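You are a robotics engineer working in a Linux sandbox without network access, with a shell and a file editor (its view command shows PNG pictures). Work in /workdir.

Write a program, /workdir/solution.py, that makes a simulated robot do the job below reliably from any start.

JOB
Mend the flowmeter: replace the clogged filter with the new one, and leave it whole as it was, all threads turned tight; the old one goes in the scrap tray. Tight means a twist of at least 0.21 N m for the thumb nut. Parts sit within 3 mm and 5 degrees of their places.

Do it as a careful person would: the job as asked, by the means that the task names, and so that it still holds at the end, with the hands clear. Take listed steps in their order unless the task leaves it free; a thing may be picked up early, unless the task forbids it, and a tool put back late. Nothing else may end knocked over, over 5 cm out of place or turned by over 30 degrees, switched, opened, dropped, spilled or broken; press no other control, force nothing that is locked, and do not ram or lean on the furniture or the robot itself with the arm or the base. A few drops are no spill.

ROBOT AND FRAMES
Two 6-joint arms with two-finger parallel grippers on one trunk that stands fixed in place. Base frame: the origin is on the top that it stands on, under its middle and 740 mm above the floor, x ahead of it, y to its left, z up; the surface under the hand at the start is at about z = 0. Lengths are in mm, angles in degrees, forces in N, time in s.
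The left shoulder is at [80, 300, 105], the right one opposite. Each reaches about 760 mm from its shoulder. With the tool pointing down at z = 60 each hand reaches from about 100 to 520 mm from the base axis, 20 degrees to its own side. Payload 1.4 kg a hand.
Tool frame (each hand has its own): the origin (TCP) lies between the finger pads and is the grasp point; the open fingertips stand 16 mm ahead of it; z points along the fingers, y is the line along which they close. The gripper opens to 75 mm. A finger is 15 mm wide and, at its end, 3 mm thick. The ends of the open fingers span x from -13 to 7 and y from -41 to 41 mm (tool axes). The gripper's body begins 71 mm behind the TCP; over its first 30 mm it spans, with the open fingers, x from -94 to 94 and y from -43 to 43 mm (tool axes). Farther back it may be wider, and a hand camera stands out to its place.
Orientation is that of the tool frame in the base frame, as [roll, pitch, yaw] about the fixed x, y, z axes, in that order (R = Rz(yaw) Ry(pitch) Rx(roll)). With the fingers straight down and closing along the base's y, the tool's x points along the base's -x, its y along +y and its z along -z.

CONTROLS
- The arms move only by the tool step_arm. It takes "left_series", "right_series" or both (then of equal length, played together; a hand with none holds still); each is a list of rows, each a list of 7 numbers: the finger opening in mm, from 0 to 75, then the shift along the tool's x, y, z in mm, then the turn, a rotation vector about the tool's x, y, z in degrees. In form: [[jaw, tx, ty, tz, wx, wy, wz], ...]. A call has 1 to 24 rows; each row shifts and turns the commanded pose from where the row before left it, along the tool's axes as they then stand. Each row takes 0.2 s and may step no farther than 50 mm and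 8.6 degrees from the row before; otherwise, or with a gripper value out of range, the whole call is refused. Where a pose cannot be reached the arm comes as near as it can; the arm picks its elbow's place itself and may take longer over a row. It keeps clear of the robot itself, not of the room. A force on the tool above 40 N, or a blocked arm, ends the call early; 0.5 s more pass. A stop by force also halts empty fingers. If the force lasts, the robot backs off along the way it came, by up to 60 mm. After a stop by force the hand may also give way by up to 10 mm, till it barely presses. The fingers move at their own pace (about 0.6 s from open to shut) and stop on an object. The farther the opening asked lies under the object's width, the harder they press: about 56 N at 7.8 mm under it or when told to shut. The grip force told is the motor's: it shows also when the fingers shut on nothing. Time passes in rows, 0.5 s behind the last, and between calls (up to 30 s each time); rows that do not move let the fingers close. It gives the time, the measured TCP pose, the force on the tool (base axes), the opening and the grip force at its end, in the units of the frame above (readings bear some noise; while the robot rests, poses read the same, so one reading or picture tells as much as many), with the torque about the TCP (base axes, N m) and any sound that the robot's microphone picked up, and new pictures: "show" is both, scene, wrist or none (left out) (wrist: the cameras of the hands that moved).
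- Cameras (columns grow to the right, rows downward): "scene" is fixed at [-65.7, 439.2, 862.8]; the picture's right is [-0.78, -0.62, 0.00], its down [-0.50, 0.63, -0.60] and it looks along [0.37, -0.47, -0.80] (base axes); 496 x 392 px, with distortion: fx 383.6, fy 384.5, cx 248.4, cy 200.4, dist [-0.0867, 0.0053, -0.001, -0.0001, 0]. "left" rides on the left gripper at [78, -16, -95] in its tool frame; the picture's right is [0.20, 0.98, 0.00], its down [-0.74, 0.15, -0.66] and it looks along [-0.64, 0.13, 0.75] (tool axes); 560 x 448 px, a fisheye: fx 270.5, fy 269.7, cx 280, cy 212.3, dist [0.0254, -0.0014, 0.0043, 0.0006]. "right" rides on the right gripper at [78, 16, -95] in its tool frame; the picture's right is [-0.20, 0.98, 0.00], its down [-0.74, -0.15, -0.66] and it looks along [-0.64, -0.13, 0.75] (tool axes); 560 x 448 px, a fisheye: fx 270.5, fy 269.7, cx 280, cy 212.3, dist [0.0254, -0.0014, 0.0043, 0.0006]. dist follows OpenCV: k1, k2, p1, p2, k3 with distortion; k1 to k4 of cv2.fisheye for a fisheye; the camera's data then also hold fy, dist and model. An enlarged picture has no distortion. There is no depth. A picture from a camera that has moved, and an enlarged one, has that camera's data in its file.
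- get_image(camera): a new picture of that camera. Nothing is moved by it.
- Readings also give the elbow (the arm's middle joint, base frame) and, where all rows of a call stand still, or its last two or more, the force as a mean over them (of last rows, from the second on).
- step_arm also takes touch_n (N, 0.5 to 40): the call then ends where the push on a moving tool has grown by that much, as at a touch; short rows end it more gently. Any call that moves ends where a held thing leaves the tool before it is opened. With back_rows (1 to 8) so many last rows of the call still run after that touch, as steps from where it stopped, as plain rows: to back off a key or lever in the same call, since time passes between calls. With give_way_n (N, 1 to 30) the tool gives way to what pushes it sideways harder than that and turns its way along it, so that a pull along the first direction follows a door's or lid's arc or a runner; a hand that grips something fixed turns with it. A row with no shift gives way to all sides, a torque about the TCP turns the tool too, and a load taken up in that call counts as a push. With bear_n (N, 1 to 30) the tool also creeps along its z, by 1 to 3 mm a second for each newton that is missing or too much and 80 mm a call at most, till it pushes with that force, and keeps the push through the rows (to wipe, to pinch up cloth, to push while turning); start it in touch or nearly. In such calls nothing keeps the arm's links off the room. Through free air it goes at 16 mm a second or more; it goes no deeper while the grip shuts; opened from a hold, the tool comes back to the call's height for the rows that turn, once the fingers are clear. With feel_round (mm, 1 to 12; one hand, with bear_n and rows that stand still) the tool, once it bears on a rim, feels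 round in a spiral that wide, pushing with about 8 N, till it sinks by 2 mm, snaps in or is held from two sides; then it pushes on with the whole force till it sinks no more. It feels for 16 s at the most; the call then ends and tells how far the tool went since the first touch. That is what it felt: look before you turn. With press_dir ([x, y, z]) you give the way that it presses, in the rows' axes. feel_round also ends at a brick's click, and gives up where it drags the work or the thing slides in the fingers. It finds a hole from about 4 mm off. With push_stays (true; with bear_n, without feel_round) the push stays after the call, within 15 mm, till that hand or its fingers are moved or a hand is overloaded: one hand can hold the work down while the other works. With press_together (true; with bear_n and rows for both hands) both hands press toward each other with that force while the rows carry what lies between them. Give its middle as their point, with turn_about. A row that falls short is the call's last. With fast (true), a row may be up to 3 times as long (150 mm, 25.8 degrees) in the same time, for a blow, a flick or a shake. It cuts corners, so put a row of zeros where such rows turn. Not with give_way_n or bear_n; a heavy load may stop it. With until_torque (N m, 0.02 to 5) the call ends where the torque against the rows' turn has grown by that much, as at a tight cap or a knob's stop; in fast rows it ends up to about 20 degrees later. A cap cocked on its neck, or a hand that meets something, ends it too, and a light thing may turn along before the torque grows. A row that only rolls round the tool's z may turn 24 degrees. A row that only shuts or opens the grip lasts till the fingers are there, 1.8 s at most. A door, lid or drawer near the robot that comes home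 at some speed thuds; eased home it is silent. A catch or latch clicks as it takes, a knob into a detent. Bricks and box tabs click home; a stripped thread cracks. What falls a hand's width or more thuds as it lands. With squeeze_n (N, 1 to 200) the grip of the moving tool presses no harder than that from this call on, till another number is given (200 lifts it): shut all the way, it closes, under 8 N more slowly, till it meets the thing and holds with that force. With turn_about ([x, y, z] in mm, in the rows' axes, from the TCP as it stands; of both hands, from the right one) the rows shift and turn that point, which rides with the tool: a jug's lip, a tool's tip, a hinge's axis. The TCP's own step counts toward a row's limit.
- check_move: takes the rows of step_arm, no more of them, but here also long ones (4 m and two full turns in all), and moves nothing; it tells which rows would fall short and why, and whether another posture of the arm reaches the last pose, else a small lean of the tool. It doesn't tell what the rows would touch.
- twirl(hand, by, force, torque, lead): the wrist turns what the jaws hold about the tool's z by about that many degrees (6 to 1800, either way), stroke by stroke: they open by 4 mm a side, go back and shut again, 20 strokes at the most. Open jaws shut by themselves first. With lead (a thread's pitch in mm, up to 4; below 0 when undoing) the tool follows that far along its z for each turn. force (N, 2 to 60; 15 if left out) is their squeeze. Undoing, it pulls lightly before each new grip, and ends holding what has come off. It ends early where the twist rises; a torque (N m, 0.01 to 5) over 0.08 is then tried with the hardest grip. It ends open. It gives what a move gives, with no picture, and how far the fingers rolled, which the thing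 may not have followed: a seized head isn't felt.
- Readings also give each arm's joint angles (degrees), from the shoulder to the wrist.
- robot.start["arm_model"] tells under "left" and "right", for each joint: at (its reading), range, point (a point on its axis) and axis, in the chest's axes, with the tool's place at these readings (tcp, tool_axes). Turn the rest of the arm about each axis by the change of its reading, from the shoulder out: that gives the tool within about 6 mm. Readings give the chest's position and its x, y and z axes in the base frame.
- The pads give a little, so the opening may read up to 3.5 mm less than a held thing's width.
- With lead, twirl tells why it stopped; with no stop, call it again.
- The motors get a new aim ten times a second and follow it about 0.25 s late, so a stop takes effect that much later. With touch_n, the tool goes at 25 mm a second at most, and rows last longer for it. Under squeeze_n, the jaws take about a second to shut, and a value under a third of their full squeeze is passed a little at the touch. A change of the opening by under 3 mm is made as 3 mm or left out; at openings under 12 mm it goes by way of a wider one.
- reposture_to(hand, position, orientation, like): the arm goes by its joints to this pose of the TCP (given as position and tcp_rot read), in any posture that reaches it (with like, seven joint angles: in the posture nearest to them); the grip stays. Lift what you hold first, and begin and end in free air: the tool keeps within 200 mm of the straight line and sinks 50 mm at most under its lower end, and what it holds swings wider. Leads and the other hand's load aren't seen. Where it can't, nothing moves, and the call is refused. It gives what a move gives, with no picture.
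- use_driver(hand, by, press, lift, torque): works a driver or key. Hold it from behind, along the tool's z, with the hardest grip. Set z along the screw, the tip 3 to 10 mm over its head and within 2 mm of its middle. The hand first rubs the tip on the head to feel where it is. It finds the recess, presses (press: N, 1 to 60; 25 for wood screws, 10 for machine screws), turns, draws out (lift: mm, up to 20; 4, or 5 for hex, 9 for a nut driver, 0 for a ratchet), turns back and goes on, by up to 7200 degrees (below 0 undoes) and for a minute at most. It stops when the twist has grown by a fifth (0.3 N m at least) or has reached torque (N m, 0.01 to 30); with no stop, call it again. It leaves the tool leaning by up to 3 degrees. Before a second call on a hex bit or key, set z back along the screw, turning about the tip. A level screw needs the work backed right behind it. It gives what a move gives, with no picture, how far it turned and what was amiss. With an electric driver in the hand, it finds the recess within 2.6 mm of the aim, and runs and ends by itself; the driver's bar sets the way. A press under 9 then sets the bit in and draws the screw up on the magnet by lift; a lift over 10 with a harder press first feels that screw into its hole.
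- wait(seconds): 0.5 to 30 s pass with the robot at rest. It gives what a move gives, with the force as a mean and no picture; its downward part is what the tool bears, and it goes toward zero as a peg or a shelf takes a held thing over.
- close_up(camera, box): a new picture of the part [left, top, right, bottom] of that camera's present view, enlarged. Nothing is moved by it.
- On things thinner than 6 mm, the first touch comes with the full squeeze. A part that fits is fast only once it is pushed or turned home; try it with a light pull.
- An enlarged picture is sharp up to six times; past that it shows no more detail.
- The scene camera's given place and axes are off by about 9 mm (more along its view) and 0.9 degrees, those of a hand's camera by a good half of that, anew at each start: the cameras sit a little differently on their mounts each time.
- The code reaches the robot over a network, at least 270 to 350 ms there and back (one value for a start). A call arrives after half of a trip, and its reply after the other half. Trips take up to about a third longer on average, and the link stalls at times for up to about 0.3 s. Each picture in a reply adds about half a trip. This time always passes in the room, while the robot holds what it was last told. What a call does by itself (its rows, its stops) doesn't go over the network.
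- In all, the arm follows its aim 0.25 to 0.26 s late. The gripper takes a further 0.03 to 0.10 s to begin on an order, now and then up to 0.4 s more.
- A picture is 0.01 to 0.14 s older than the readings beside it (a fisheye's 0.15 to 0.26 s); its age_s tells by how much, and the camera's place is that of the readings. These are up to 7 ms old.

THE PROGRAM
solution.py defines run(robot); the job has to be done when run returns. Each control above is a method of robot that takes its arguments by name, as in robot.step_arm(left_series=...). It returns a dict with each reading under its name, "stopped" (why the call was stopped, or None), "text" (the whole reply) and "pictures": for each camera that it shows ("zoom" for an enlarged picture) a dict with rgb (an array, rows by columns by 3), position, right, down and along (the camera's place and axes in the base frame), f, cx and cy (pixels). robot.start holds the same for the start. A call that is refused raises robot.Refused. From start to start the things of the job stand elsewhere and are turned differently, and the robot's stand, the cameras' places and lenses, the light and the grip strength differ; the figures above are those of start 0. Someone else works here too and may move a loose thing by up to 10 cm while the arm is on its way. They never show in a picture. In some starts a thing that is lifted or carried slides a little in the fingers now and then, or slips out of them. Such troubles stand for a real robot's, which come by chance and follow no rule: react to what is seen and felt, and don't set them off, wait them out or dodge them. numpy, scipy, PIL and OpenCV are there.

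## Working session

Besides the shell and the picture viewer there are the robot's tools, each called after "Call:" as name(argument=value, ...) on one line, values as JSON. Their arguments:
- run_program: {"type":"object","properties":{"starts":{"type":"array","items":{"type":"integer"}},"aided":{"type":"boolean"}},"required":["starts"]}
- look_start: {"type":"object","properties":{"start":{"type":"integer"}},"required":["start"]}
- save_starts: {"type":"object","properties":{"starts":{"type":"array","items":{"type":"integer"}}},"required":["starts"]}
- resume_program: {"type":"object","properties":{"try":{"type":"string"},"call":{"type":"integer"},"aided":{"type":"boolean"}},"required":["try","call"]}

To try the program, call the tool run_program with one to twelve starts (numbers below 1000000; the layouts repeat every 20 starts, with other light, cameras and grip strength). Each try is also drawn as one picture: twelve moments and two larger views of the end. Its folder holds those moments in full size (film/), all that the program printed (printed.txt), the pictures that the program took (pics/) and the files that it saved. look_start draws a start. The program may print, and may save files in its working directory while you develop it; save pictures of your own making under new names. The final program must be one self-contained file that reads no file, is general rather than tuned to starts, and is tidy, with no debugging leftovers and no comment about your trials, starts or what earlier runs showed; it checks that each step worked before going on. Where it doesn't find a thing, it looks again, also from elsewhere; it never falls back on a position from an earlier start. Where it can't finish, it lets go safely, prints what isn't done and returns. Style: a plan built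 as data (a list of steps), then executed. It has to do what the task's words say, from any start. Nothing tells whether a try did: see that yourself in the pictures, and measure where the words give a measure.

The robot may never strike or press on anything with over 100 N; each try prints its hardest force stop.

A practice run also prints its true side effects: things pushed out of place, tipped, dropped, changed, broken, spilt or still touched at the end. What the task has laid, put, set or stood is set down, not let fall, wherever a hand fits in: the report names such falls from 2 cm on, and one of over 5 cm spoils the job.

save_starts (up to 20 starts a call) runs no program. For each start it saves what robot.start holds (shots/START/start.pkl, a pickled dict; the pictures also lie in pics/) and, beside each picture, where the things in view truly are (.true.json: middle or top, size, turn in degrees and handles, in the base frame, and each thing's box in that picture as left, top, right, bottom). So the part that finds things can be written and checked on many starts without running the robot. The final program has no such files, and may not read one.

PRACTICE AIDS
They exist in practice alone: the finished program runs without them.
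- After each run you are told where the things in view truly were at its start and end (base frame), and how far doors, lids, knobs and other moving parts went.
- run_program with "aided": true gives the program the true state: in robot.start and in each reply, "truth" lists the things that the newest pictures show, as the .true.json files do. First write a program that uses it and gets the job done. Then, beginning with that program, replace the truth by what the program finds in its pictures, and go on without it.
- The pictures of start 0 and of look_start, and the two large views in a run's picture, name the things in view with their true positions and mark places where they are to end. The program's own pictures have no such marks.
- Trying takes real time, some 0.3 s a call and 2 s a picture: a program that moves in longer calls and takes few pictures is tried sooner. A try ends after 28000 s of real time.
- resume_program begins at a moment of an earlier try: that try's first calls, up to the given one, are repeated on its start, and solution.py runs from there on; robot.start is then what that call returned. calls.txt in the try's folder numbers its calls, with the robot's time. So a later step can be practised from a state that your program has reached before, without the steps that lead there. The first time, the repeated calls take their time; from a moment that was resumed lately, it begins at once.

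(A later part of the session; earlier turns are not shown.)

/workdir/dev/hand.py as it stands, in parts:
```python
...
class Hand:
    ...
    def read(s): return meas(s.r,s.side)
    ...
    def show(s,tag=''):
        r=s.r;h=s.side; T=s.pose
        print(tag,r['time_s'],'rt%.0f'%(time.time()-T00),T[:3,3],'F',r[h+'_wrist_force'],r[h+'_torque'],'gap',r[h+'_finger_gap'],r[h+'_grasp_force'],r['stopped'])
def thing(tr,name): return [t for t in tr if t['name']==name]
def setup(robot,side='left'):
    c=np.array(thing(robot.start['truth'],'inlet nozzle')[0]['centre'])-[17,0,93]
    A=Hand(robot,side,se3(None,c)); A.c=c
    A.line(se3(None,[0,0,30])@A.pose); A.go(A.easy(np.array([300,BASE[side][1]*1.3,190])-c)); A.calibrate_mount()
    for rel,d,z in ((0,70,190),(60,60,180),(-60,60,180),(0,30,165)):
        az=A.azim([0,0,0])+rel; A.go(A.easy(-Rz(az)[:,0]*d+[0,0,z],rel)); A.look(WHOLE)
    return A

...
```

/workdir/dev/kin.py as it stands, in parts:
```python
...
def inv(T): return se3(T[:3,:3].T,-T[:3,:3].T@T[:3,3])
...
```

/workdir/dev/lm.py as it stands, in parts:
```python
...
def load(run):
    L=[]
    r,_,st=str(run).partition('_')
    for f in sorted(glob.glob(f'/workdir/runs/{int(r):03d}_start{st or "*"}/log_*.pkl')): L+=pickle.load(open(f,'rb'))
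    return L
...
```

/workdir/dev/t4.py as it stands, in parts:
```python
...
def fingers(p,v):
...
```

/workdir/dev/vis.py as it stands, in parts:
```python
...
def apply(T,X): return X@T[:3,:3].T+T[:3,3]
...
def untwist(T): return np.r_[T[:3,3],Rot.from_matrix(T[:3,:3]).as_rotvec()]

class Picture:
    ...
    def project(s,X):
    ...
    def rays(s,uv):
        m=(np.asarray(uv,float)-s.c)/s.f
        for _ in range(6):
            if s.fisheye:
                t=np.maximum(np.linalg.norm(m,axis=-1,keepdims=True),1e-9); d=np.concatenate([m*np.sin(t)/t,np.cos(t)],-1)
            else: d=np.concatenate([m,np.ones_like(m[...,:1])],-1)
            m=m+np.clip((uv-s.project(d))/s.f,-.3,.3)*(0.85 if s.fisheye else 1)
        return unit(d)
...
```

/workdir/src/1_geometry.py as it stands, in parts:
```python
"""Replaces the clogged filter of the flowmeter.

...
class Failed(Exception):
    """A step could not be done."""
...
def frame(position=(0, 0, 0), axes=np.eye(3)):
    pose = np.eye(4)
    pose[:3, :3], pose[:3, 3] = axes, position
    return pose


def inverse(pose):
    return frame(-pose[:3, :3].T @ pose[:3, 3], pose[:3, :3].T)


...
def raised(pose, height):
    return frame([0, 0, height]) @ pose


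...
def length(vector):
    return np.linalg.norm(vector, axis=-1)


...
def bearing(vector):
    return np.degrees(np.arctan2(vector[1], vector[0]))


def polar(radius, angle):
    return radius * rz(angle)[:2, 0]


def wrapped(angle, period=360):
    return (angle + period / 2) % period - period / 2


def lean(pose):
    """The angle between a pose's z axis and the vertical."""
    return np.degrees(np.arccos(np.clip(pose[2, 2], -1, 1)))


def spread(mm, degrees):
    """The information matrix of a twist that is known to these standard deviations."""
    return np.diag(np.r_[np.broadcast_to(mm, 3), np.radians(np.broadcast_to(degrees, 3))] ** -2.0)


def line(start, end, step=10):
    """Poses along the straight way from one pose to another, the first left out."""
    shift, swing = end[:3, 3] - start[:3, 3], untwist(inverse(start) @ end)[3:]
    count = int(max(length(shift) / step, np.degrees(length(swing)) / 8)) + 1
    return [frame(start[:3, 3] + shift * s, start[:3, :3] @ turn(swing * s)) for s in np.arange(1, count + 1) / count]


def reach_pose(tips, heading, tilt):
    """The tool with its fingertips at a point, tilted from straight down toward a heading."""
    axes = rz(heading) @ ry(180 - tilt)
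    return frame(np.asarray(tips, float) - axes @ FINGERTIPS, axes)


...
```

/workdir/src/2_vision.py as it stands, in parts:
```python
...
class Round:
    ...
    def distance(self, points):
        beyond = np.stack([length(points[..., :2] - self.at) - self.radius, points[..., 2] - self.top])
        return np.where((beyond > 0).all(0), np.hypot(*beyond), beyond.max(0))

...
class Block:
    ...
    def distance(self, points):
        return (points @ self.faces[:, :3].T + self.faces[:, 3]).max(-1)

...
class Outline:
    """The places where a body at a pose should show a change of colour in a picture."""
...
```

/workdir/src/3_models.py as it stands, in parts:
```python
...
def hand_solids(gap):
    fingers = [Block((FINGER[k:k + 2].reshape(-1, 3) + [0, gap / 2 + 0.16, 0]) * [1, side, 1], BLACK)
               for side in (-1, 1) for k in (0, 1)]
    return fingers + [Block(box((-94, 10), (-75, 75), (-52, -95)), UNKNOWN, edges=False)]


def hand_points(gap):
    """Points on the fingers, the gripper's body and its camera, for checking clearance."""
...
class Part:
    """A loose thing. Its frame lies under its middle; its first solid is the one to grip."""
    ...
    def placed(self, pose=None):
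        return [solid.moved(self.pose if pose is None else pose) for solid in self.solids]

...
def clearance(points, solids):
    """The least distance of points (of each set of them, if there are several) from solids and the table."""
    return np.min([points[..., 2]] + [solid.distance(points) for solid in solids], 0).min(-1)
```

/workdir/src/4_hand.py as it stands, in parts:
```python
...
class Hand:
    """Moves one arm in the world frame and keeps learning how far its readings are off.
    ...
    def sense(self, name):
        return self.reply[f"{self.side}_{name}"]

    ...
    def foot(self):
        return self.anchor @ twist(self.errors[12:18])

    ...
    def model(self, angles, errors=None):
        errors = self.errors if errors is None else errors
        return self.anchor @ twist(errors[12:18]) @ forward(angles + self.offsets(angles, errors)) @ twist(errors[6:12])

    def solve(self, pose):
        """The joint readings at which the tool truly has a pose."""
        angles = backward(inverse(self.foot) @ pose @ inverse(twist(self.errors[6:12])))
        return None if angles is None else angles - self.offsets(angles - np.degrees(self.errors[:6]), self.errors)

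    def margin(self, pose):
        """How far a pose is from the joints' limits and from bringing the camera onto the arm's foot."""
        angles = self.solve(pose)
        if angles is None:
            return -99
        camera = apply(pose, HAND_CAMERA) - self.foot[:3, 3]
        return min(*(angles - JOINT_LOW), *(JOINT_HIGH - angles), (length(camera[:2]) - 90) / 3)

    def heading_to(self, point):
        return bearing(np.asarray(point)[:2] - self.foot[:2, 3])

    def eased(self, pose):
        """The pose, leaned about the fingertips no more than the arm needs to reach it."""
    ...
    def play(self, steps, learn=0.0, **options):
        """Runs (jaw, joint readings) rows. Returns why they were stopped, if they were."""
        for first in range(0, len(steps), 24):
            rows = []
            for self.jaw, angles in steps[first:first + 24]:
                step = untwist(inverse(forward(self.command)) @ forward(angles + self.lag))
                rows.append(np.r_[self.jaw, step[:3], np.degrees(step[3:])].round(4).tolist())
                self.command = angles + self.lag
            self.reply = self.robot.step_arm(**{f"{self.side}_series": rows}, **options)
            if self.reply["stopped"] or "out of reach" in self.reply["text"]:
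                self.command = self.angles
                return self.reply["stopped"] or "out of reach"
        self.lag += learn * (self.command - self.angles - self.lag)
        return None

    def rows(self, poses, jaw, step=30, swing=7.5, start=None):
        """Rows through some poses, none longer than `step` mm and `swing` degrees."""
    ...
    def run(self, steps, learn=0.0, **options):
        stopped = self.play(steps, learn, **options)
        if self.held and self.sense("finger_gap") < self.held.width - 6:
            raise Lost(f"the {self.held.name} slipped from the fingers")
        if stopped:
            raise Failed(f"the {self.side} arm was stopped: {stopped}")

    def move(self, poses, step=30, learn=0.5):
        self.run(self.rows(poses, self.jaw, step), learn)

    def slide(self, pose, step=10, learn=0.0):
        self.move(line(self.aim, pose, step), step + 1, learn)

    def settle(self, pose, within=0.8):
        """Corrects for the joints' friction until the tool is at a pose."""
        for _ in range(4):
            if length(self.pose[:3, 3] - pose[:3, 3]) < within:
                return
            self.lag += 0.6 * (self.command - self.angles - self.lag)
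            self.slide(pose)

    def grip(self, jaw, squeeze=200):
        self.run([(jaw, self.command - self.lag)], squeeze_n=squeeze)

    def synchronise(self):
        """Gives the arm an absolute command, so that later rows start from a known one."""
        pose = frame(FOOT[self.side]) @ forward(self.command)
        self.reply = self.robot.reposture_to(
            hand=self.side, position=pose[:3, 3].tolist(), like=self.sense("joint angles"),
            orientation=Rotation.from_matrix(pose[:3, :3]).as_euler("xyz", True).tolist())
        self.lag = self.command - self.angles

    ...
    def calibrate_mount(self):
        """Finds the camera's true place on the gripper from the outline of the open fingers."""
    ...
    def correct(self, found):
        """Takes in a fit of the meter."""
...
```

```bash
cd /workdir/src; cat > 5_job.py <<'EOF'
# ---------------------------------------------------------------- the job

SWINGS = np.arange(-120, 121, 5)  # headings of the tool, from the line between the arm's foot and the work
TILTS = range(-15, 51, 5)


def level(pose):
    """The pose stood upright."""
    return frame(pose[:3, 3], rz(bearing(pose[:, 0])))


class Job:
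    def __init__(self, robot):
        self.robot = robot
        self.nuts = [Part(f"thumb nut {k + 1}", NUT, frame([*stud, LUG_TOP]), 6.5, 45, True)
                     for k, stud in enumerate(STUDS)]
        self.nozzle = Part("inlet nozzle", NOZZLE, frame([0, 0, DISC_TOP]), 50, 45, True)
        self.straightener = Part("flow straightener", STRAIGHTENER, frame([0, 0, 74]), 14, 20)
        self.old_filter = Part("clogged filter", OLD_FILTER, frame([0, 0, 50]), 12, 20)
        self.new_filter = Part("new filter", NEW_FILTER, None, 12, 20)
        self.tray = Part("scrap tray", TRAY)
        self.parts = [*self.nuts, self.nozzle, self.straightener, self.old_filter, self.new_filter, self.tray]
        self.hands, self.hand = [], None

    # -- what is where

    def solids(self, *but):
        """Everything that stands about, in the world frame."""
        standing = [p for p in self.parts if p.pose is not None and p not in but and p is not self.hand.held]
        return BODY + [solid for part in standing for solid in part.placed()]

    def bodies(self, *but):
        """What the hand's camera has before it, apart from the meter's body."""
        hand = self.hand
        bodies = [(hand_solids(hand.sense("finger_gap")), hand.mount), (self.solids(*but)[len(BODY):], hand.view)]
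        return bodies + [(hand.held.solids, hand.mount @ hand.hold)] if hand.held and hand.held not in but else bodies

    # -- seeing

    def look_at_meter(self):
        """Corrects the hand's idea of where it is. Tells whether the meter was seen well."""
        hand, picture = self.hand, self.hand.picture()
        fixed = [part for part in self.parts if part.fixed]
        solids, others = BODY + [solid for part in fixed for solid in part.placed()], self.bodies(*fixed)
        slopes = hand.slopes(hand.errors)
        doubt = slopes @ hand.doubt @ slopes.T + np.linalg.inv(spread(1, 0.3))
        search = np.clip(2.5 * np.sqrt(np.trace(doubt[:3, :3]) / 3) * picture.focal[0] / length(hand.view[:3, 3]), 6, 40)
        found = fit(picture, solids, hand.view, others, np.linalg.inv(2 * doubt), search)
        if search > 12:
            found = fit(picture, solids, found.pose, others, np.linalg.inv(2 * doubt), 8)
        if found.share > 0.55:
            hand.correct(found)
        return found.share > 0.55

    def sight(self, part, doubt=3):
        """Measures a standing part, which is within about `doubt` mm of its last known place."""
        hand = self.hand
        middle = apply(part.pose, [0, 0, part.height / 2])
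        picture = hand.picture(middle, length(part.points()).max() + part.height / 2 + 3 * doubt)
        search = min(2.5 * doubt * picture.focal[0] / length(apply(hand.view, middle)), 60)
        others = self.bodies(part) + [(BODY, hand.view)]
        found = fit(picture, part.solids, hand.view @ part.pose, others, spread([doubt, doubt, 3], [1, 1, 3]), search)
        if found.share > 0.55 and found.count > 30:
            part.pose = level(inverse(hand.view) @ found.pose)
            return True
        return False

    def check_hold(self):
        """Measures how the held part sits in the fingers."""
        hand, part = self.hand, self.hand.held
        picture = hand.picture(apply(hand.pose @ hand.hold, [0, 0, part.height / 2]),
                               length(part.points()).max() + part.height / 2 + 10)
        axes = np.kron(np.eye(2), hand.hold[:3, :3])
        known = axes.T @ spread([3, 0.7, 3], [1, 4, 1]) @ axes
        found = fit(picture, part.solids, hand.mount @ hand.hold, self.bodies(part) + [(BODY, hand.view)], known, 30)
        if found.share > 0.5:
            hand.hold = inverse(hand.mount) @ found.pose
        return found.share > 0.5

    def locate(self, part):
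        """Goes to where the camera has a good view of a part, and measures it."""
        hand, tips = self.hand, apply(part.pose, [0, 0, part.height + 30])
        solids, views = self.solids(), []
        for tilt in (10, 25, 40):
            room = self.room(hand, tips, tilt, hand.jaw, solids)
            for swing in SWINGS[::3][room[::3] > 3]:
                pose = reach_pose(tips, hand.heading_to(tips) + swing, tilt)
                view = hand.mount @ inverse(pose)
                outline = Outline(hand.lens, part.solids, view @ part.pose, [(self.solids(part), view)])
                views.append((len(outline.points), abs(hand.solve(pose) - hand.angles).max(), pose))
        most = max((count for count, _, _ in views), default=0)
        for _, _, pose in sorted((v for v in views if v[0] > 0.7 * most), key=lambda v: v[1])[::4][:3]:
            self.travel(pose)
            if length(tips[:2]) < 120:
                self.look_at_meter()
            if self.sight(part):
                return
        raise Failed(f"the {part.name} is not to be seen")

    # -- moving about

    def room(self, hand, tips, tilt, gap, solids, lifts=(0,)):
        """For each swing, the room to spare (in mm and degrees) with the fingertips at a point and above it."""
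        headings = hand.heading_to(tips) + SWINGS
        points = apply(reach_pose([0, 0, 0], 0, tilt), hand_points(gap))
        near = [solid for solid in solids if solid.distance(np.asarray(tips)) < 170]
        room = clearance(np.array([points @ rz(heading).T for heading in headings]) + tips, near)
        for k in np.flatnonzero(room > 0):
            room[k] = min(room[k], *(hand.margin(raised(reach_pose(tips, headings[k], tilt), lift)) for lift in lifts))
        return room

    def travel(self, goal):
        """Goes to a pose, no higher than it takes to clear everything on the way."""
        hand, solids = self.hand, self.solids()
        points = hand_points(hand.jaw)
        if hand.held:
            points = np.vstack([points, apply(hand.hold, hand.held.points())])
        ends = [hand.aim, goal]
        heights = [apply(pose, FINGERTIPS)[2] for pose in ends]
        wanted = min(12, *(clearance(apply(pose, points), solids) - 1 for pose in ends))
        for height in np.arange(min(heights), 260, 10):
            tops = [hand.eased(raised(pose, max(height - z, 0))) for pose, z in zip(ends, heights)]
            first, last = (hand.solve(pose) for pose in tops)
            way = [hand.model(angles) for angles in np.linspace(first, last, int(abs(last - first).max() / 8) + 2)]
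            levels = np.linspace(*np.maximum(heights, height), len(way))
            way = [hand.eased(raised(pose, z - apply(pose, FINGERTIPS)[2])) for pose, z in zip(way, levels)]
            if min(clearance(apply(pose, points), solids) for pose in way) >= wanted:
                break
        up, down = line(ends[0], tops[0], 25), line(tops[1], goal, 25)
        hand.move([hand.eased(pose) for pose in up[:-1]] + way[::-2][::-1] + [hand.eased(pose) for pose in down[:-1]] + [goal])

    def rest(self):
        hand = self.hand
        out = 35 if hand.side == "left" else -35
        self.travel(hand.eased(reach_pose(hand.foot[:3, 3] + [*polar(280, out), 70], out, 0)))

    def use(self, hand):
        """Makes this the working hand, with the other one out of the way."""
        if hand is not self.hand:
            self.rest()
            self.hand = hand
        if hand.calibrated:
            return
        self.rest()
        if not hand.calibrate_mount():
            raise Failed(f"the {hand.side} camera does not see its fingers")
        seen = 0
        for swing, back, height in ((0, 70, 175), (60, 60, 165), (-60, 60, 165), (0, 30, 150)):
            heading = hand.heading_to([0, 0]) + swing
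            self.travel(hand.eased(reach_pose([*polar(-back, heading), height], heading, 0)))
            seen += self.look_at_meter()
        if seen < 3:
            raise Failed(f"the {hand.side} camera does not see the meter")
        hand.calibrated = True

    def best(self, options, change):
        """The best option of the best hand. An option starts with its worth; changing hands costs `change`."""
        def offer(hand):
            return max(options(hand), key=lambda option: option[0], default=(-np.inf,))

        self.use(max(self.hands, key=lambda hand: offer(hand)[0] - change * (hand is not self.hand)))
        option = offer(self.hand)
        if len(option) == 1:
            raise Failed("neither hand can get there")
        return option[1:]

    # -- threads

    def take_stance(self, nut, direction):
        """Puts the open fingers round a nut where they have the longest stroke. Returns that stroke."""
        tips = apply(nut.pose, [0, 0, nut.grip_height])
        low = np.r_[tips[:2], LUG_TOP + nut.grip_height]

        def strokes(hand):
            for tilt in TILTS:
                free = self.room(hand, low, tilt, nut.width + 8, self.solids(nut), (0, 20)) > 3
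                bounds = np.flatnonzero(np.diff(np.r_[0, free, 0])).reshape(-1, 2) - [0, 1]
                for first, last in hand.heading_to(tips) + SWINGS[bounds]:
                    if last - first >= 20:
                        yield min(last - first, 160) - abs(tilt - 20) / 10, tilt, (first, last)[::direction]

        tilt, (start, end) = self.best(strokes, 70)
        hand, pose = self.hand, reach_pose(tips, start, tilt)
        hand.grip(nut.width + 10)
        self.travel(hand.eased(raised(pose, 22)))
        self.look_at_meter()
        hand.slide(pose, learn=0.5)
        self.look_at_meter()
        hand.settle(pose)
        return tilt, start, end

    def arc(self, nut, tilt, start, end, step):
        """The poses of the hand as it swings round a nut."""
        tips = apply(nut.pose, [0, 0, nut.grip_height])
        return [reach_pose(tips, heading, tilt) for heading in np.linspace(start, end, int(abs(end - start) / step) + 2)[1:]]

    def spin(self, nut, stance, turns, squeeze):
        """Turns a nut along its thread, stroke by stroke."""
        hand, (tilt, start, end) = self.hand, stance
        shut, opened = nut.width - 10, nut.width + 8
        for _ in range(int(np.ceil(turns * 360 / abs(end - start)))):
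            here = hand.command - hand.lag
            nut.pose[2, 3] = np.clip(nut.pose[2, 3] + PITCH * (end - start) / 360, LUG_TOP, LUG_TOP + THREAD_LENGTH)
            forth = hand.rows(self.arc(nut, tilt, start, end, 22), shut, 60, 25)
            there = forth[-1][1]
            back = hand.rows(self.arc(nut, tilt, end, start, 22), opened, 60, 25, there)
            hand.run([(shut, here), *forth, (shut, there), (opened, there), *back], 0.2, fast=True, squeeze_n=squeeze)

    def unscrew(self, nut):
        nut.fixed = False
        self.locate(nut)
        stud = STUDS[self.nuts.index(nut)]
        nut.pose[:2, 3] = stud
        turns = (LUG_TOP + THREAD_LENGTH - nut.pose[2, 3]) / PITCH + 0.7
        self.spin(nut, self.take_stance(nut, 1), turns, 50)
        hand, pose = self.hand, self.hand.aim
        hand.grip(0, nut.squeeze)
        height = hand.pose[2, 3]
        hand.slide(raised(pose, 9), 3)
        loose = hand.pose[2, 3] > height + 3.5
        hand.slide(pose, 3)
        self.let_go(nut, 22)
        if not loose:
            raise Failed(f"{nut.name} is still on its thread")

    # -- carrying

    def let_go(self, part, lift):
        hand = self.hand
        hand.held = None
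        hand.grip(min(part.width + 12, 75))
        hand.move([hand.eased(pose) for pose in line(hand.aim, raised(hand.aim, lift))])

    def pick(self, part, goal, lift, keep_yaw, entry):
        """Takes a part in a grip that also suits its goal. Returns the goal, turned to suit the grip."""
        gap = min(part.width + 12, 75)
        start_tips, goal_tips = (apply(pose, [0, 0, part.grip_height]) for pose in (part.pose, goal))
        yaw = bearing(goal[:, 0]) - bearing(part.pose[:, 0])

        def grips(hand):
            solids = self.solids(part)
            before, after = (hand.heading_to(tips) + SWINGS for tips in (start_tips, goal_tips))
            for tilt in TILTS:
                taking, giving = (np.minimum(self.room(hand, tips, tilt, gap, solids, (0, up)), 10) - abs(SWINGS) / 60
                                  for tips, up in ((start_tips, lift), (goal_tips, entry + 5)))
                worth = np.minimum(taking[:, None], giving) + 0.1 * (taking[:, None] + giving) - abs(tilt - 20) / 20
                if keep_yaw:
                    worth[abs(wrapped(after - before[:, None] - yaw)) > 3] = -np.inf
                i, j = np.unravel_index(worth.argmax(), worth.shape)
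                if min(taking[i], giving[j]) > 0 and worth[i, j] > -np.inf:
                    yield worth[i, j], tilt, before[i], after[j]

        tilt, before, after = self.best(grips, 6)
        hand = self.hand
        hand.grip(gap)
        above = part.height - part.grip_height + 12
        self.travel(hand.eased(raised(reach_pose(start_tips, before, tilt), above)))
        if length(start_tips[:2]) < 120:
            self.look_at_meter()
        self.sight(part)
        pose = reach_pose(apply(part.pose, [0, 0, part.grip_height]), before, tilt)
        hand.slide(pose, learn=0.5)
        hand.settle(pose)
        hand.grip(0, part.squeeze)
        if abs(hand.sense("finger_gap") - part.width + 1.5) > 3.5:
            self.let_go(part, above)
            raise Failed(f"the fingers did not close on the {part.name}")
        part.fixed, hand.held, hand.hold = False, part, inverse(hand.pose) @ part.pose
        hand.slide(raised(pose, lift), 5)
        return goal if keep_yaw else frame(goal[:3, 3], rz(bearing(part.pose[:, 0]) + after - before))

    def put(self, goal, entries):
        """Lowers the held part onto its goal, through the heights at which it enters a guide."""
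        hand, part = self.hand, self.hand.held
        self.check_hold()
        self.travel(hand.eased(raised(goal @ inverse(hand.hold), max(entries, default=0) + 12)))
        if length(goal[:2, 3]) < 120:
            self.look_at_meter()
        self.check_hold()
        pose = goal @ inverse(hand.hold)
        for entry in entries:
            hand.slide(raised(pose, entry + 3), 5)
            hand.settle(raised(pose, entry + 3))
            hand.slide(raised(pose, max(entry - 7, -4)), 3)
        hand.slide(raised(pose, -4), 3)
        height = hand.pose[2, 3] - pose[2, 3]
        hand.slide(raised(pose, height - 1))
        part.pose = level(hand.pose @ hand.hold)
        self.let_go(part, part.height - part.grip_height + 12)

    def carry(self, part, goal, lift=10, entries=(), keep_yaw=False):
        self.locate(part)
        self.put(self.pick(part, goal, lift, keep_yaw, max(entries, default=0)), entries)

    def park_nut(self, nut):
        angle = STUD_ANGLES[self.nuts.index(nut)] + 60
        self.carry(nut, frame([*polar(68, angle), DISC_TOP]), 20)

    def begin(self, meter):
        self.hands = [Hand(self.robot, side, meter) for side in FOOT]
        for hand in self.hands:
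            hand.move([hand.eased(pose) for pose in line(hand.pose, raised(hand.pose, 60), 20)], learn=0)
            hand.synchronise()
        self.hand = min(self.hands, key=lambda hand: length(hand.foot[:2, 3]) - 20 * (hand.side == "left"))
        self.use(self.hand)


EOF
cat > /workdir/dev/build.py <<'EOF'
import glob
open('/workdir/dev/main.py','w').write(''.join(open(f).read() for f in sorted(glob.glob('/workdir/src/[0-9]*.py'))).rstrip()+'\n')
EOF
cat > /workdir/dev/w.py <<'EOF'
# dev wrapper: logging, truth, state saving
import sys,pickle,time,functools
import main as M
from main import *
np.set_printoptions(precision=1,suppress=True,linewidth=200)
T00=time.time(); LOG=[]; OUT=open('trace.txt','w'); S=dict(calls=0,t=0,truth={},job=None,meter=None,depth=0)
def say(*a): print('%6.1f'%S['t'],' '*S['depth'],*a,file=OUT,flush=True)
class Spy:
    def __init__(s,robot): s.r=robot; s.start=robot.start; s.Refused=robot.Refused
    def __getattr__(s,n):
        f=getattr(s.r,n)
        def g(**kw):
            r=f(**kw); S['calls']+=1; S['t']=r.get('time_s',S['t'])
            if r.get('truth'): S['now']=r['truth']
            if r.get('stopped') or 'out of reach' in r['text']: say('!!',n,r['stopped'],[l for l in r['text'].split('\n') if not l.startswith(('right_','left_','chest','time'))])
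            elif 'sound' in r['text'] or 'heard' in r['text']: say('!!',[l for l in r['text'].split('\n') if not l.startswith(('right_','left_','chest','time'))])
            return r
        return g
def truth(part):
    if S['meter'] is None or 'now' not in S: return None
    L=[t for t in S['now'] if part.name.startswith(t['name']) and 'centre' in t]
    if not L: return None
    return L
def versus(part,pose):
    L=truth(part)
    if not L: return ''
    c=apply(pose,[17 if 'nozzle' in part.name else 0,0,part.solids[0].top/2 if hasattr(part.solids[0],'top') else 20])
    t=min(L,key=lambda t:length(np.array(t['centre'])-S['meter']-c))
    return 'err%s yaw %s tilt %s'%(c-(np.array(t['centre'])-S['meter']),t['yaw']+90,t['tilt'])
_fit=M.fit
def fit(picture,solids,guess,others,known,search):
    r=_fit(picture,solids,guess,others,known,search)
    LOG.append(dict(t=S['t'],pic={**picture.__dict__,'rgb':cv2.imencode('.jpg',picture.rgb.astype(np.uint8),[1,95])[1]},solids=solids,guess=guess,others=others,known=known,search=search,fit=r,who=sys._getframe(1).f_code.co_name))
    S['fit']='#%d share %.2f n %d'%(len(LOG)-1,r.share,r.count); return r
M.fit=fit
def hook(cls,name,after=None):
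    f=getattr(cls,name)
    def g(self,*a,**k):
        if not after: say(name,*[x.name for x in a if isinstance(x,Part)]); S['depth']+=1
        S['fit']=''; old=self.hand.pose if cls is Job and self.hand else None
        try: r=f(self,*a,**k)
        except Exception as e: say('EXC',name,repr(e)); raise
        finally:
            if not after: S['depth']-=1
        if after: say(name,*after(self,r,old,*a))
        return r
    setattr(cls,name,g)
def d6(T): v=untwist(T); return np.r_[v[:3],np.degrees(v[3:])]
hook(Job,'look_at_meter',lambda j,r,old:(r,S['fit'],d6(inverse(old)@j.hand.pose)))
hook(Job,'sight',lambda j,r,old,p,*a:(p.name,r,S['fit'],p.pose[:3,3],versus(p,p.pose)))
hook(Job,'check_hold',lambda j,r,old,*a:(r,S['fit'],(j.hand.pose@j.hand.hold)[:3,3],'lean %.1f'%lean(j.hand.pose@j.hand.hold),versus(j.hand.held,j.hand.pose@j.hand.hold)))
hook(Job,'best',lambda j,r,old,*a:(j.hand.side,np.hstack(r)))
hook(Job,'travel',lambda j,r,old,g,*a:(apply(g,FINGERTIPS),'off',j.hand.pose[:3,3]-g[:3,3],'lag',j.hand.lag))
hook(Hand,'settle',lambda h,r,old,p,*a:(h.pose[:3,3]-p[:3,3],))
hook(Hand,'slide',lambda h,r,old,p,*a:(apply(p,FINGERTIPS),'off',h.pose[:3,3]-p[:3,3],'F',h.sense('wrist_force')) if sys._getframe(2).f_code.co_name!='settle' else ('.',))
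hook(Hand,'grip',lambda h,r,old,*a:(a,h.sense('finger_gap'),h.sense('grasp_force')))
hook(Hand,'synchronise',lambda h,r,old,*a:(h.lag,))
for n in 'locate use take_stance spin unscrew pick put carry let_go screw tighten survey search'.split():
    if hasattr(Job,n): hook(Job,n)
def mark(job,tag):
    rb=job.robot; job.robot=None
    for h in job.hands: h.robot=None
    pickle.dump((job,S['calls'],S['meter']),open(f"state_{S['calls']}.pkl",'wb')); job.robot=rb
    for h in job.hands: h.robot=rb
    say('== MARK',tag,'call',S['calls'],'rt %.0f'%(time.time()-T00))
def restore(robot,run,call):
    job,S['calls'],S['meter']=pickle.load(open(f'/workdir/runs/{run}/state_{call}.pkl','rb')); job.robot=Spy(robot)
    for h in job.hands: h.robot=job.robot
    return job
def finish(): pickle.dump(LOG,open('fits.pkl','wb'))
def true_begin(robot):
    tr={t['name']:t for t in robot.start['truth']}; c=np.array(tr['inlet nozzle']['centre'])-[17,0,93]; S['meter']=c
    job=Job(Spy(robot))
    if 'new filter' in tr: job.new_filter.pose=frame(np.array(tr['new filter']['centre'])-c-[0,0,14])
    if 'scrap tray' in tr: job.tray.pose=frame(np.array(tr['scrap tray']['centre'])-c-[0,0,20],rz(tr['scrap tray']['yaw']+90))
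    job.begin(frame(c)); return job
EOF
cd /workdir; python3 dev/build.py; cat > solution.py <<'EOF'
import sys; sys.path.insert(0,'/workdir/dev')
from w import *
def run(robot):
  print('start',time.time())
  try:
    job=true_begin(robot); mark(job,'begun')
    for nut in job.nuts:
        job.unscrew(nut); mark(job,'loose'); job.park_nut(nut); mark(job,'parked')
  finally: finish(); print('end',time.time())
EOF
python3 - <<'EOF'
import sys,pickle,time; sys.path.insert(0,'/workdir/dev')
from main import *
r=pickle.load(open('/workdir/shots/18/start.pkl','rb'))
class R: start=r
h=Hand(R,'left',frame([310,100,0])); print(h.angles,h.pose,h.margin(h.pose))
j=Job(R); j.hands=[h]; j.hand=h
t=time.time(); print(j.room(h,np.array([68,0,68.5]),0,36,j.solids(j.nuts[0]),(0,20)).round(),time.time()-t)
p=Picture(r['pictures']['scene']); uv=np.array([[10.,10],[400,300]]); print(p.project(p.rays(uv)), h.lens.project(h.lens.rays(np.array([[60.,100],[400,300]]))))
import vis; print(vis.Picture(r['pictures']['scene']).project(p.rays(uv)))
EOF
```

```text
[-0.40814886 25.50466095 76.47994299 79.01252168  0.40711297 -0.408097  ] [[-9.99847695e-01 -1.21839792e-04 -1.74519811e-02  8.91259495e+01]
 [-1.22900140e-16  9.99975631e-01 -6.98126030e-03  1.96110472e+02]
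 [ 1.74524064e-02 -6.98019702e-03 -9.99823330e-01  1.13073556e+02]
 [ 0.00000000e+00  0.00000000e+00  0.00000000e+00  1.00000000e+00]] 8.98747831503718
[-14. -14. -12. -10.  -7.  -5.  -3.  -2.  -0.   2.   2.   2.   2.   1.
   1.   1.   2.   3.   4.   7.   8.   7.   7.   7.   7.   7.   7.   7.
   8.   8.   8.   8.   8.   8.   8.   8.   8.   8.   8.   8.   8.   8.
   6.   4.   3.   1.   1.   1.   1.] 0.060285091400146484
[[ 10.00196305  10.00152151]
 [399.99991537 299.99994144]] [[ 59.99999979  99.99999989]
 [400.0000029  300.00000212]]
[[ 10.00196305  10.00152151]
 [399.99991537 299.99994144]]
```

Call:
run_program(starts=[18,7,5], aided=true)

```text
start 18: the program ran to its end; ended at 465 s after 186 calls; force stops 0; side effects: none; picture: runs/017_start18/film.png
truly, at the start (base frame, mm): new filter middle [235.0, 279.0, 14.0], turned -5.0 degrees; flow straightener middle [310.0, 100.0, 91.0], turned -90.0 degrees; inlet nozzle middle [327.0, 100.0, 93.0], turned -90.0 degrees; thumb nut middle [378.0, 100.0, 70.0], turned -90.0 degrees; thumb nut middle [276.0, 159.0, 70.0], turned -90.0 degrees; thumb nut middle [276.0, 41.0, 70.0], turned -90.0 degrees; scrap top [305.0, -205.0, 4.0], turned -95.0 degrees; scrap tray middle [305.0, -205.0, 20.0], turned -95.0 degrees; leaflet middle [560.0, 126.0, 133.0], turned -76.0 degrees; notebook middle [590.0, -430.0, 7.0], turned -104.0 degrees; calculator middle [640.0, -240.0, 10.0], turned -84.0 degrees; carton middle [630.0, 570.0, 40.0], turned -85.0 degrees
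truly, at the end (base frame, mm): new filter middle [235.0, 279.0, 14.0], turned -5.0 degrees; flow straightener middle [310.0, 100.0, 91.0], turned -90.0 degrees; inlet nozzle middle [327.0, 100.0, 93.0], turned -90.0 degrees; thumb nut middle [241.0, 100.0, 64.0], turned 94.0 degrees; thumb nut middle [343.0, 41.0, 64.0], turned -119.0 degrees; scrap top [305.0, -205.0, 4.0], turned -95.0 degrees; scrap tray middle [305.0, -205.0, 20.0], turned -95.0 degrees; leaflet middle [560.0, 126.0, 133.0], turned -76.0 degrees; notebook middle [590.0, -430.0, 7.0], turned -104.0 degrees; calculator middle [640.0, -240.0, 10.0], turned -84.0 degrees
start 1798552346.0704901
end 1798552789.3732576

start 7: the program crashed; ended at 194 s after 76 calls; force stops 0; side effects: none; picture: runs/017_start7/film.png
truly, at the start (base frame, mm): new filter middle [173.0, 243.0, 14.0], turned -163.0 degrees; flow straightener middle [360.0, 0.0, 91.0], turned -90.0 degrees; inlet nozzle middle [377.0, 0.0, 93.0], turned -90.0 degrees; thumb nut middle [428.0, 0.0, 70.0], turned -90.0 degrees; thumb nut middle [326.0, 59.0, 70.0], turned -90.0 degrees; thumb nut middle [326.0, -59.0, 70.0], turned -90.0 degrees; scrap top [322.0, -293.0, 4.0], turned -85.0 degrees; scrap tray middle [322.0, -293.0, 20.0], turned -85.0 degrees; leaflet middle [630.0, 101.0, 133.0], turned -72.0 degrees; calculator middle [690.0, -340.0, 10.0], turned -84.0 degrees; carton middle [680.0, 470.0, 40.0], turned -85.0 degrees; notebook middle [640.0, -530.0, 7.0], turned -104.0 degrees
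truly, at the end (base frame, mm): new filter middle [173.0, 243.0, 14.0], turned -163.0 degrees; flow straightener middle [360.0, 0.0, 91.0], turned -90.0 degrees; inlet nozzle middle [377.0, 0.0, 93.0], turned -90.0 degrees; thumb nut middle [428.0, 0.0, 77.0], turned -135.0 degrees; thumb nut middle [326.0, 59.0, 70.0], turned -90.0 degrees; thumb nut middle [326.0, -59.0, 70.0], turned -90.0 degrees; scrap top [322.0, -293.0, 4.0], turned -85.0 degrees; scrap tray middle [322.0, -293.0, 20.0], turned -85.0 degrees; leaflet middle [630.0, 101.0, 133.0], turned -72.0 degrees; calculator middle [690.0, -340.0, 10.0], turned -84.0 degrees; notebook middle [640.0, -530.0, 7.0], turned -104.0 degrees
start 1798552349.6426978
end 1798552528.8304317
Traceback (most recent call last):
  File "solution.py", line 8, in run
    job.unscrew(nut); mark(job,'loose'); job.park_nut(nut); mark(job,'parked')
    ~~~~~~~~~~~^^^^^
  File "/workdir/dev/w.py", line 41, in g
    try: r=f(self,*a,**k)
           ~^^^^^^^^^^^^^
  File "/workdir/dev/main.py", line 899, in unscrew
    raise Failed(f"{nut.name} is still on its thread")
main.Failed: thumb nut 1 is still on its thread

start 5: the program crashed; ended at 8 s after 6 calls; force stops 0; side effects: none; picture: runs/017_start5/film.png
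truly, at the start (base frame, mm): new filter middle [320.0, 380.0, 14.0], turned -163.0 degrees; flow straightener middle [260.0, 150.0, 91.0], turned -90.0 degrees; inlet nozzle middle [277.0, 150.0, 93.0], turned -90.0 degrees; thumb nut middle [328.0, 150.0, 70.0], turned -90.0 degrees; thumb nut middle [226.0, 209.0, 70.0], turned -90.0 degrees; thumb nut middle [226.0, 91.0, 70.0], turned -90.0 degrees; scrap top [168.0, -100.0, 4.0], turned -113.0 degrees; notebook middle [540.0, -380.0, 7.0], turned -104.0 degrees; leaflet middle [536.0, 126.0, 133.0], turned -92.0 degrees; calculator middle [590.0, -190.0, 10.0], turned -84.0 degrees; scrap tray middle [168.0, -100.0, 20.0], turned -113.0 degrees; carton middle [580.0, 620.0, 40.0], turned -85.0 degrees
truly, at the end (base frame, mm): new filter middle [320.0, 380.0, 14.0], turned -163.0 degrees; flow straightener middle [260.0, 150.0, 91.0], turned -90.0 degrees; inlet nozzle middle [277.0, 150.0, 93.0], turned -90.0 degrees; thumb nut middle [328.0, 150.0, 70.0], turned -90.0 degrees; thumb nut middle [226.0, 209.0, 70.0], turned -90.0 degrees; thumb nut middle [226.0, 91.0, 70.0], turned -90.0 degrees; scrap top [168.0, -100.0, 4.0], turned -113.0 degrees; notebook middle [540.0, -380.0, 7.0], turned -104.0 degrees; calculator middle [590.0, -190.0, 10.0], turned -84.0 degrees; scrap tray middle [168.0, -100.0, 20.0], turned -113.0 degrees; carton middle [580.0, 620.0, 40.0], turned -85.0 degrees; leaflet middle [536.0, 126.0, 133.0], turned -92.0 degrees
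start 1798552349.6163185
end 1798552356.6140714
Traceback (most recent call last):
  File "solution.py", line 6, in run
    job=true_begin(robot); mark(job,'begun')
  File "/workdir/dev/w.py", line 76, in true_begin
    job.begin(frame(c)); return job
    ~~~~~~~~~^^^^^^^^^^
  File "/workdir/dev/main.py", line 980, in begin
    self.use(self.hand)
    ~~~~~~~~^^^^^^^^^^^
  File "/workdir/dev/w.py", line 41, in g
    try: r=f(self,*a,**k)
           ~^^^^^^^^^^^^^
  File "/workdir/dev/main.py", line 825, in use
    self.travel(hand.eased(reach_pose([*polar(-back, heading), height], heading, 0)))
                ~~~~~~~~~~^^^^^^^^^^^^^^^^^^^^^^^^^^^^^^^^^^^^^^^^^^^^^^^^^^^^^^^^^^
  File "/workdir/dev/main.py", line 563, in eased
    raise Failed(f"a pose is out of the {self.side} arm's reach")
main.Failed: a pose is out of the left arm's reach
```

```bash
cd /workdir; wc -l src/*.py; cat runs/017_start18/trace.txt | grep -v "slide \.$" | cut -c1-190 | head -90
```

```text
  152 src/1_geometry.py
  250 src/2_vision.py
   79 src/3_models.py
  194 src/4_hand.py
  307 src/5_job.py
  982 total
   2.6  synchronise [ 0.  -0.5  0.1 -0.1  0.1 -0. ]
   5.4  synchronise [ 0.2 -0.6  0.1 -0.   0.1 -0. ]
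   5.4  use
   8.1   travel [-20.6 360.6 175. ] off [ 1.2  0.2 -0.7] lag [ 0.1 -0.5  0.1  0.1  0.1  0. ]
  13.1   travel [-54.7  43.7 175. ] off [ 2.6 -1.7  1. ] lag [-0.  -0.6  0.4  0.2  0.  -0. ]
  13.1   look_at_meter True #4 share 0.88 n 203 [ 0.7  1.3  1.9 -0.8  0.5  0.6]
  17.5   travel [-55.9 -21.8 165. ] off [-2.2  4.9  2.1] lag [-0.2 -0.2  0.1 -0.   0.1 -0.3]
  17.5   look_at_meter True #5 share 0.82 n 199 [-0.4  0.6  0.  -0.2 -0.2 -0.1]
  25.0   travel [  9.2  59.3 165. ] off [-2.6 -0.9  1.7] lag [-0.  -0.   0.2 -0.2 -0.  -0. ]
  25.0   look_at_meter True #6 share 0.78 n 209 [-0.4  0.3 -0.1 -0.1 -0.1  0. ]
  28.5   travel [-23.4  18.8 150. ] off [ 0.2 -0.7 -1.6] lag [ 0.1 -0.1  0.  -0.   0.1  0.1]
  28.5   look_at_meter True #7 share 0.85 n 216 [ 0.4  0.5  0.5  0.  -0.   0. ]
  28.5  == MARK begun call 15 rt 25
  28.5  unscrew thumb nut 1
  28.5   locate thumb nut 1
  31.4    travel [ 68.    0.  107.8] off [-0.  -1.6  2.7] lag [ 0.1  0.1  0.1  0.1 -0.1  0.1]
  31.4    look_at_meter True #8 share 0.90 n 156 [-0.3 -1.4 -0.   0.1 -0.   0. ]
  31.4    sight thumb nut 1 True #9 share 0.75 n 105 [67.8  0.5 62.6] err[-0.2  0.5  0.5] yaw 0.0 tilt 0
  31.4   take_stance thumb nut 1
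  31.4    use
  31.4    best left [  0.  -62.5  62.5]
  35.5    grip (38,) 38.0 0.0
  37.5    travel [68.   0.  91.1] off [ 0.7  0.9 -0.7] lag [-0.1  0.2 -0.1  0.2 -0.2  0.1]
  37.5    look_at_meter True #10 share 0.92 n 188 [ 0.3  1.6  0.3  0.1  0.  -0. ]
  39.6    slide [68.   0.  69.1] off [0.5 1.4 0.3] F [1.2, -0.9, 1.4]
  39.6    look_at_meter True #11 share 0.89 n 173 [ 0.   0.1 -0.1  0.1 -0.  -0. ]
  44.6    settle [ 0.  -0.1 -1.1]
  44.6   spin thumb nut 1
 131.9   grip (0, 45) 25.4 45.6
 133.6   slide [68.1  0.1 85.6] off [-0.3  0.4 -1.8] F [-1.6, 1.8, -0.9]
 135.3   slide [68.1  0.1 76.6] off [-0.4  0.4  1. ] F [1.9, -0.5, 0.2]
 135.3   let_go thumb nut 1
 136.6    grip (40,) 40.3 0.0
 138.2  == MARK loose call 52 rt 126
 138.2  carry thumb nut 1
 138.2   locate thumb nut 1
 140.2    travel [ 68.    0.  115.8] off [-0.1 -0.3  0.6] lag [-0.1 -0.5  0.3 -0.1  0.2 -0. ]
 140.2    look_at_meter True #12 share 0.94 n 181 [-0.  -0.3  0.1 -0.   0.   0. ]
 140.2    sight thumb nut 1 True #13 share 0.84 n 123 [68.1  0.1 69.7] err[ 0.1  0.1 -0.4] yaw -42.0 tilt 0
 140.2   pick thumb nut 1
 140.2    use
 140.2    best left [ 0.  41.6  7.2]
 146.2    grip (40,) 40.3 0.1
 151.6    travel [68.1  0.1 97.5] off [ 1.3 -1.4  4.1] lag [-0.1 -0.5  0.8 -0.4  0.1 -0. ]
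 151.6    look_at_meter True #14 share 0.87 n 167 [0.6 1.  0.4 0.1 0.4 0. ]
 151.6    sight thumb nut 1 True #15 share 0.82 n 133 [68.   0.1 69.7] err[-0.   0.1 -0.4] yaw -42.0 tilt 0
 154.5    slide [68.   0.1 76.2] off [-1.4 -0.1 -1. ] F [-4.6, 1.7, -2.0]
 159.2    settle [1.  1.  0.7]
 160.9    grip (0, 45) 26.7 43.7
 162.5    slide [68.   0.1 96.2] off [ 0.1  0.8 -5.8] F [-1.1, -0.2, -0.4]
 162.5   put
 162.5    check_hold True #16 share 0.91 n 106 [67.2  0.2 83.6] lean 0.5 err[-0.7  0.1  0.5] yaw -42.0 tilt 0
 165.4    travel [35.1 59.1 74.8] off [ 0.6 -1.5 -1.5] lag [-0.1 -0.5  0.6 -0.1 -0.   0.1]
 165.4    look_at_meter True #17 share 0.73 n 138 [ 0.6 -0.2 -0.   0.   0.   0. ]
 165.4    check_hold True #18 share 0.92 n 115 [34.  57.3 66.6] lean 0.3 err[0.  0.2 0.5] yaw -76.0 tilt 0
 168.7    slide [35.2 59.1 58.8] off [-0.7 -0.1  4.1] F [1.7, -1.1, 4.6]
 169.7    slide [35.2 59.1 61.9] off [-1.8  0.7  1.1] F [-0.5, -1.1, -0.1]
 169.7    let_go thumb nut 1
 171.0     grip (40,) 39.6 0.1
 172.4  == MARK parked call 74 rt 160
 172.4  unscrew thumb nut 2
 172.4   locate thumb nut 2
 175.3    travel [-34.   58.9 107.8] off [-2.3 -0.1  1.9] lag [-0.1 -0.3  0.3  0.  -0.2  0.2]
 175.3    look_at_meter True #19 share 0.77 n 198 [ 0.1 -0.8 -0.5  0.   0.  -0. ]
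 175.3    sight thumb nut 2 True #20 share 0.78 n 135 [-34.   59.2  62.2] err[0.  0.2 0.1] yaw 0.0 tilt 0
 175.3   take_stance thumb nut 2
 175.3    use
 175.3    best left [  25.  -138.7   31.3]
 179.6    grip (38,) 39.6 0.1
 186.9    travel [-34.   58.9  90.7] off [1.3 1.1 1.4] lag [-0.1 -0.1  0.2  0.1  0.1  0.2]
 186.9    look_at_meter True #21 share 0.81 n 207 [-0.1  2.   0.1 -0.4  0.2  0.1]
 189.0    slide [-34.   58.9  68.7] off [0.6 1.3 0.8] F [-0.2, -0.7, 0.5]
 189.0    look_at_meter True #22 share 0.81 n 188 [-0.3 -0.3  0.1 -0.   0.1  0. ]
 194.0    settle [-0.7 -0.3 -1.3]
 194.0   spin thumb nut 2
 272.6   grip (0, 45) 25.2 45.2
 274.3   slide [-34.4  59.   85.5] off [-0.4 -0.4 -2.9] F [-0.4, 1.1, -1.6]
 275.9   slide [-34.4  59.   76.5] off [-0.  -1.   1.1] F [-0.5, -0.5, 0.5]
 275.9   let_go thumb nut 2
 277.3    grip (40,) 40.2 0.0
 278.9  == MARK loose call 107 rt 263
 278.9  carry thumb nut 2
 278.9   locate thumb nut 2
 281.0    travel [-34.   58.9 115.8] off [0.2 0.5 1.6] lag [-0.2  0.1 -0.4  0.2 -0.2 -0.1]
 281.0    look_at_meter True #23 share 0.82 n 200 [-0.2  0.4 -0.  -0.  -0.  -0. ]
 281.0    sight thumb nut 2 True #24 share 0.79 n 133 [-33.8  59.1  69.8] err[ 0.2  0.1 -0.3] yaw 18.0 tilt 0
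 281.0   pick thumb nut 2
 281.0    use
 281.0    best left [   0.    66.8 -128. ]
 286.9    grip (40,) 40.2 0.0
```

```bash
cd /workdir; cat runs/017_start7/trace.txt | grep -v "slide \.$" | cut -c1-190 | tail -28; grep -E "MARK|best|sight|check_hold" runs/017_start18/trace.txt | tail -24| cut -c1-170
```

```text
  18.1   travel [-57.9 -15.6 165. ] off [0.2 1.  2.3] lag [-0.1  0.2 -0.1  0.  -0.1 -0.2]
  18.1   look_at_meter True #5 share 0.91 n 217 [-0.4  0.9  0.2 -0.2 -0.1  0. ]
  25.7   travel [ 15.4  58.  165. ] off [-0.8 -1.3  0.6] lag [ 0.   0.1 -0.   0.  -0.1  0. ]
  25.7   look_at_meter True #6 share 0.79 n 210 [-0.4  0.2  0.  -0.1 -0.1  0.1]
  29.2   travel [-21.2  21.2 150. ] off [0.9 1.1 0.3] lag [-0.1  0.1  0.1 -0.1 -0.  -0. ]
  29.2   look_at_meter True #7 share 0.85 n 215 [ 0.3  0.3  0.3 -0.  -0.   0. ]
  29.2  == MARK begun call 15 rt 25
  29.2  unscrew thumb nut 1
  29.2   locate thumb nut 1
  32.1    travel [ 68.    0.  107.8] off [-1.5 -1.2 -4.7] lag [ 0.1 -0.2  0.1 -0.2  0.1  0. ]
  32.1    look_at_meter True #8 share 0.85 n 156 [ 0.6 -0.3  0.4  0.2  0.   0.1]
  32.1    sight thumb nut 1 True #9 share 0.95 n 86 [68.2 -0.1 62.7] err[ 0.2 -0.1  0.6] yaw 0.0 tilt 0
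  32.1   take_stance thumb nut 1
  32.1    use
  32.1    best left [ 20.  -24.4  25.6]
  36.4    grip (38,) 38.0 0.0
  38.3    travel [68.   0.  91.2] off [0.5 0.3 3.7] lag [ 0.   0.2 -0.2  0.1 -0.1 -0. ]
  38.3    look_at_meter True #10 share 0.82 n 135 [-0.7  1.1 -0.3  0.1  0.   0. ]
  40.4    slide [68.   0.  69.2] off [ 0.   0.8 -0.1] F [-2.4, 1.4, -0.4]
  40.4    look_at_meter True #11 share 0.71 n 151 [-0.3  0.2  0.   0.1  0.  -0. ]
  42.1    settle [-0.3  0.   0.1]
  42.1   spin thumb nut 1
 187.7   grip (0, 45) 25.8 40.7
 189.3   slide [67.9  0.1 85.5] off [-0.3  1.2 -8.4] F [-0.8, 1.0, -3.2]
 190.8   slide [67.9  0.1 76.5] off [-0.5  1.2  0.3] F [1.7, -2.0, 1.3]
 190.8   let_go thumb nut 1
 192.1    grip (40,) 40.4 0.1
 193.6   EXC unscrew Failed('thumb nut 1 is still on its thread')
 140.2    sight thumb nut 1 True #13 share 0.84 n 123 [68.1  0.1 69.7] err[ 0.1  0.1 -0.4] yaw -42.0 tilt 0
 140.2    best left [ 0.  41.6  7.2]
 151.6    sight thumb nut 1 True #15 share 0.82 n 133 [68.   0.1 69.7] err[-0.   0.1 -0.4] yaw -42.0 tilt 0
 162.5    check_hold True #16 share 0.91 n 106 [67.2  0.2 83.6] lean 0.5 err[-0.7  0.1  0.5] yaw -42.0 tilt 0
 165.4    check_hold True #18 share 0.92 n 115 [34.  57.3 66.6] lean 0.3 err[0.  0.2 0.5] yaw -76.0 tilt 0
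 172.4  == MARK parked call 74 rt 160
 175.3    sight thumb nut 2 True #20 share 0.78 n 135 [-34.   59.2  62.2] err[0.  0.2 0.1] yaw 0.0 tilt 0
 175.3    best left [  25.  -138.7   31.3]
 278.9  == MARK loose call 107 rt 263
 281.0    sight thumb nut 2 True #24 share 0.79 n 133 [-33.8  59.1  69.8] err[ 0.2  0.1 -0.3] yaw 18.0 tilt 0
 281.0    best left [   0.    66.8 -128. ]
 296.5    sight thumb nut 2 True #26 share 0.82 n 146 [-34.1  58.9  69.8] err[-0.1 -0.1 -0.3] yaw 18.0 tilt 0
 304.2    check_hold True #27 share 0.86 n 101 [-32.9  58.1  85. ] lean 0.6 err[-0.9 -0.  -0.1] yaw 18.0 tilt 0
 313.8    check_hold True #29 share 0.86 n 111 [-68.7   0.6  68.1] lean 0.6 err[ 0.2 -0.5  0. ] yaw 184.0 tilt 1
 321.0  == MARK parked call 128 rt 305
 323.6    sight thumb nut 3 True #31 share 0.81 n 134 [-33.9 -58.5  62.3] err[0.1 0.5 0.2] yaw 0.0 tilt 0
 323.6    best left [  -5.  -170.5  -45.5]
 433.5  == MARK loose call 165 rt 411
 437.1    sight thumb nut 3 True #35 share 0.74 n 105 [-34.  -58.2  70.1] err[ 0.   0.8 -0. ] yaw -57.0 tilt 0
 437.1    best left [  0.  -70.5 -42.6]
 445.4    sight thumb nut 3 True #37 share 0.75 n 124 [-34.1 -58.5  69.4] err[-0.1  0.5 -0.7] yaw -57.0 tilt 0
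 454.5    check_hold True #38 share 0.85 n 89 [-33.7 -59.7  83.3] lean 0.2 err[-0.8 -0.6  0.2] yaw -57.0 tilt 0
 457.4    check_hold True #40 share 0.81 n 93 [ 32.6 -59.6  64.8] lean 0.4 err[ 0.6  0.4 -0.3] yaw -30.0 tilt 1
 464.5  == MARK parked call 186 rt 443
```

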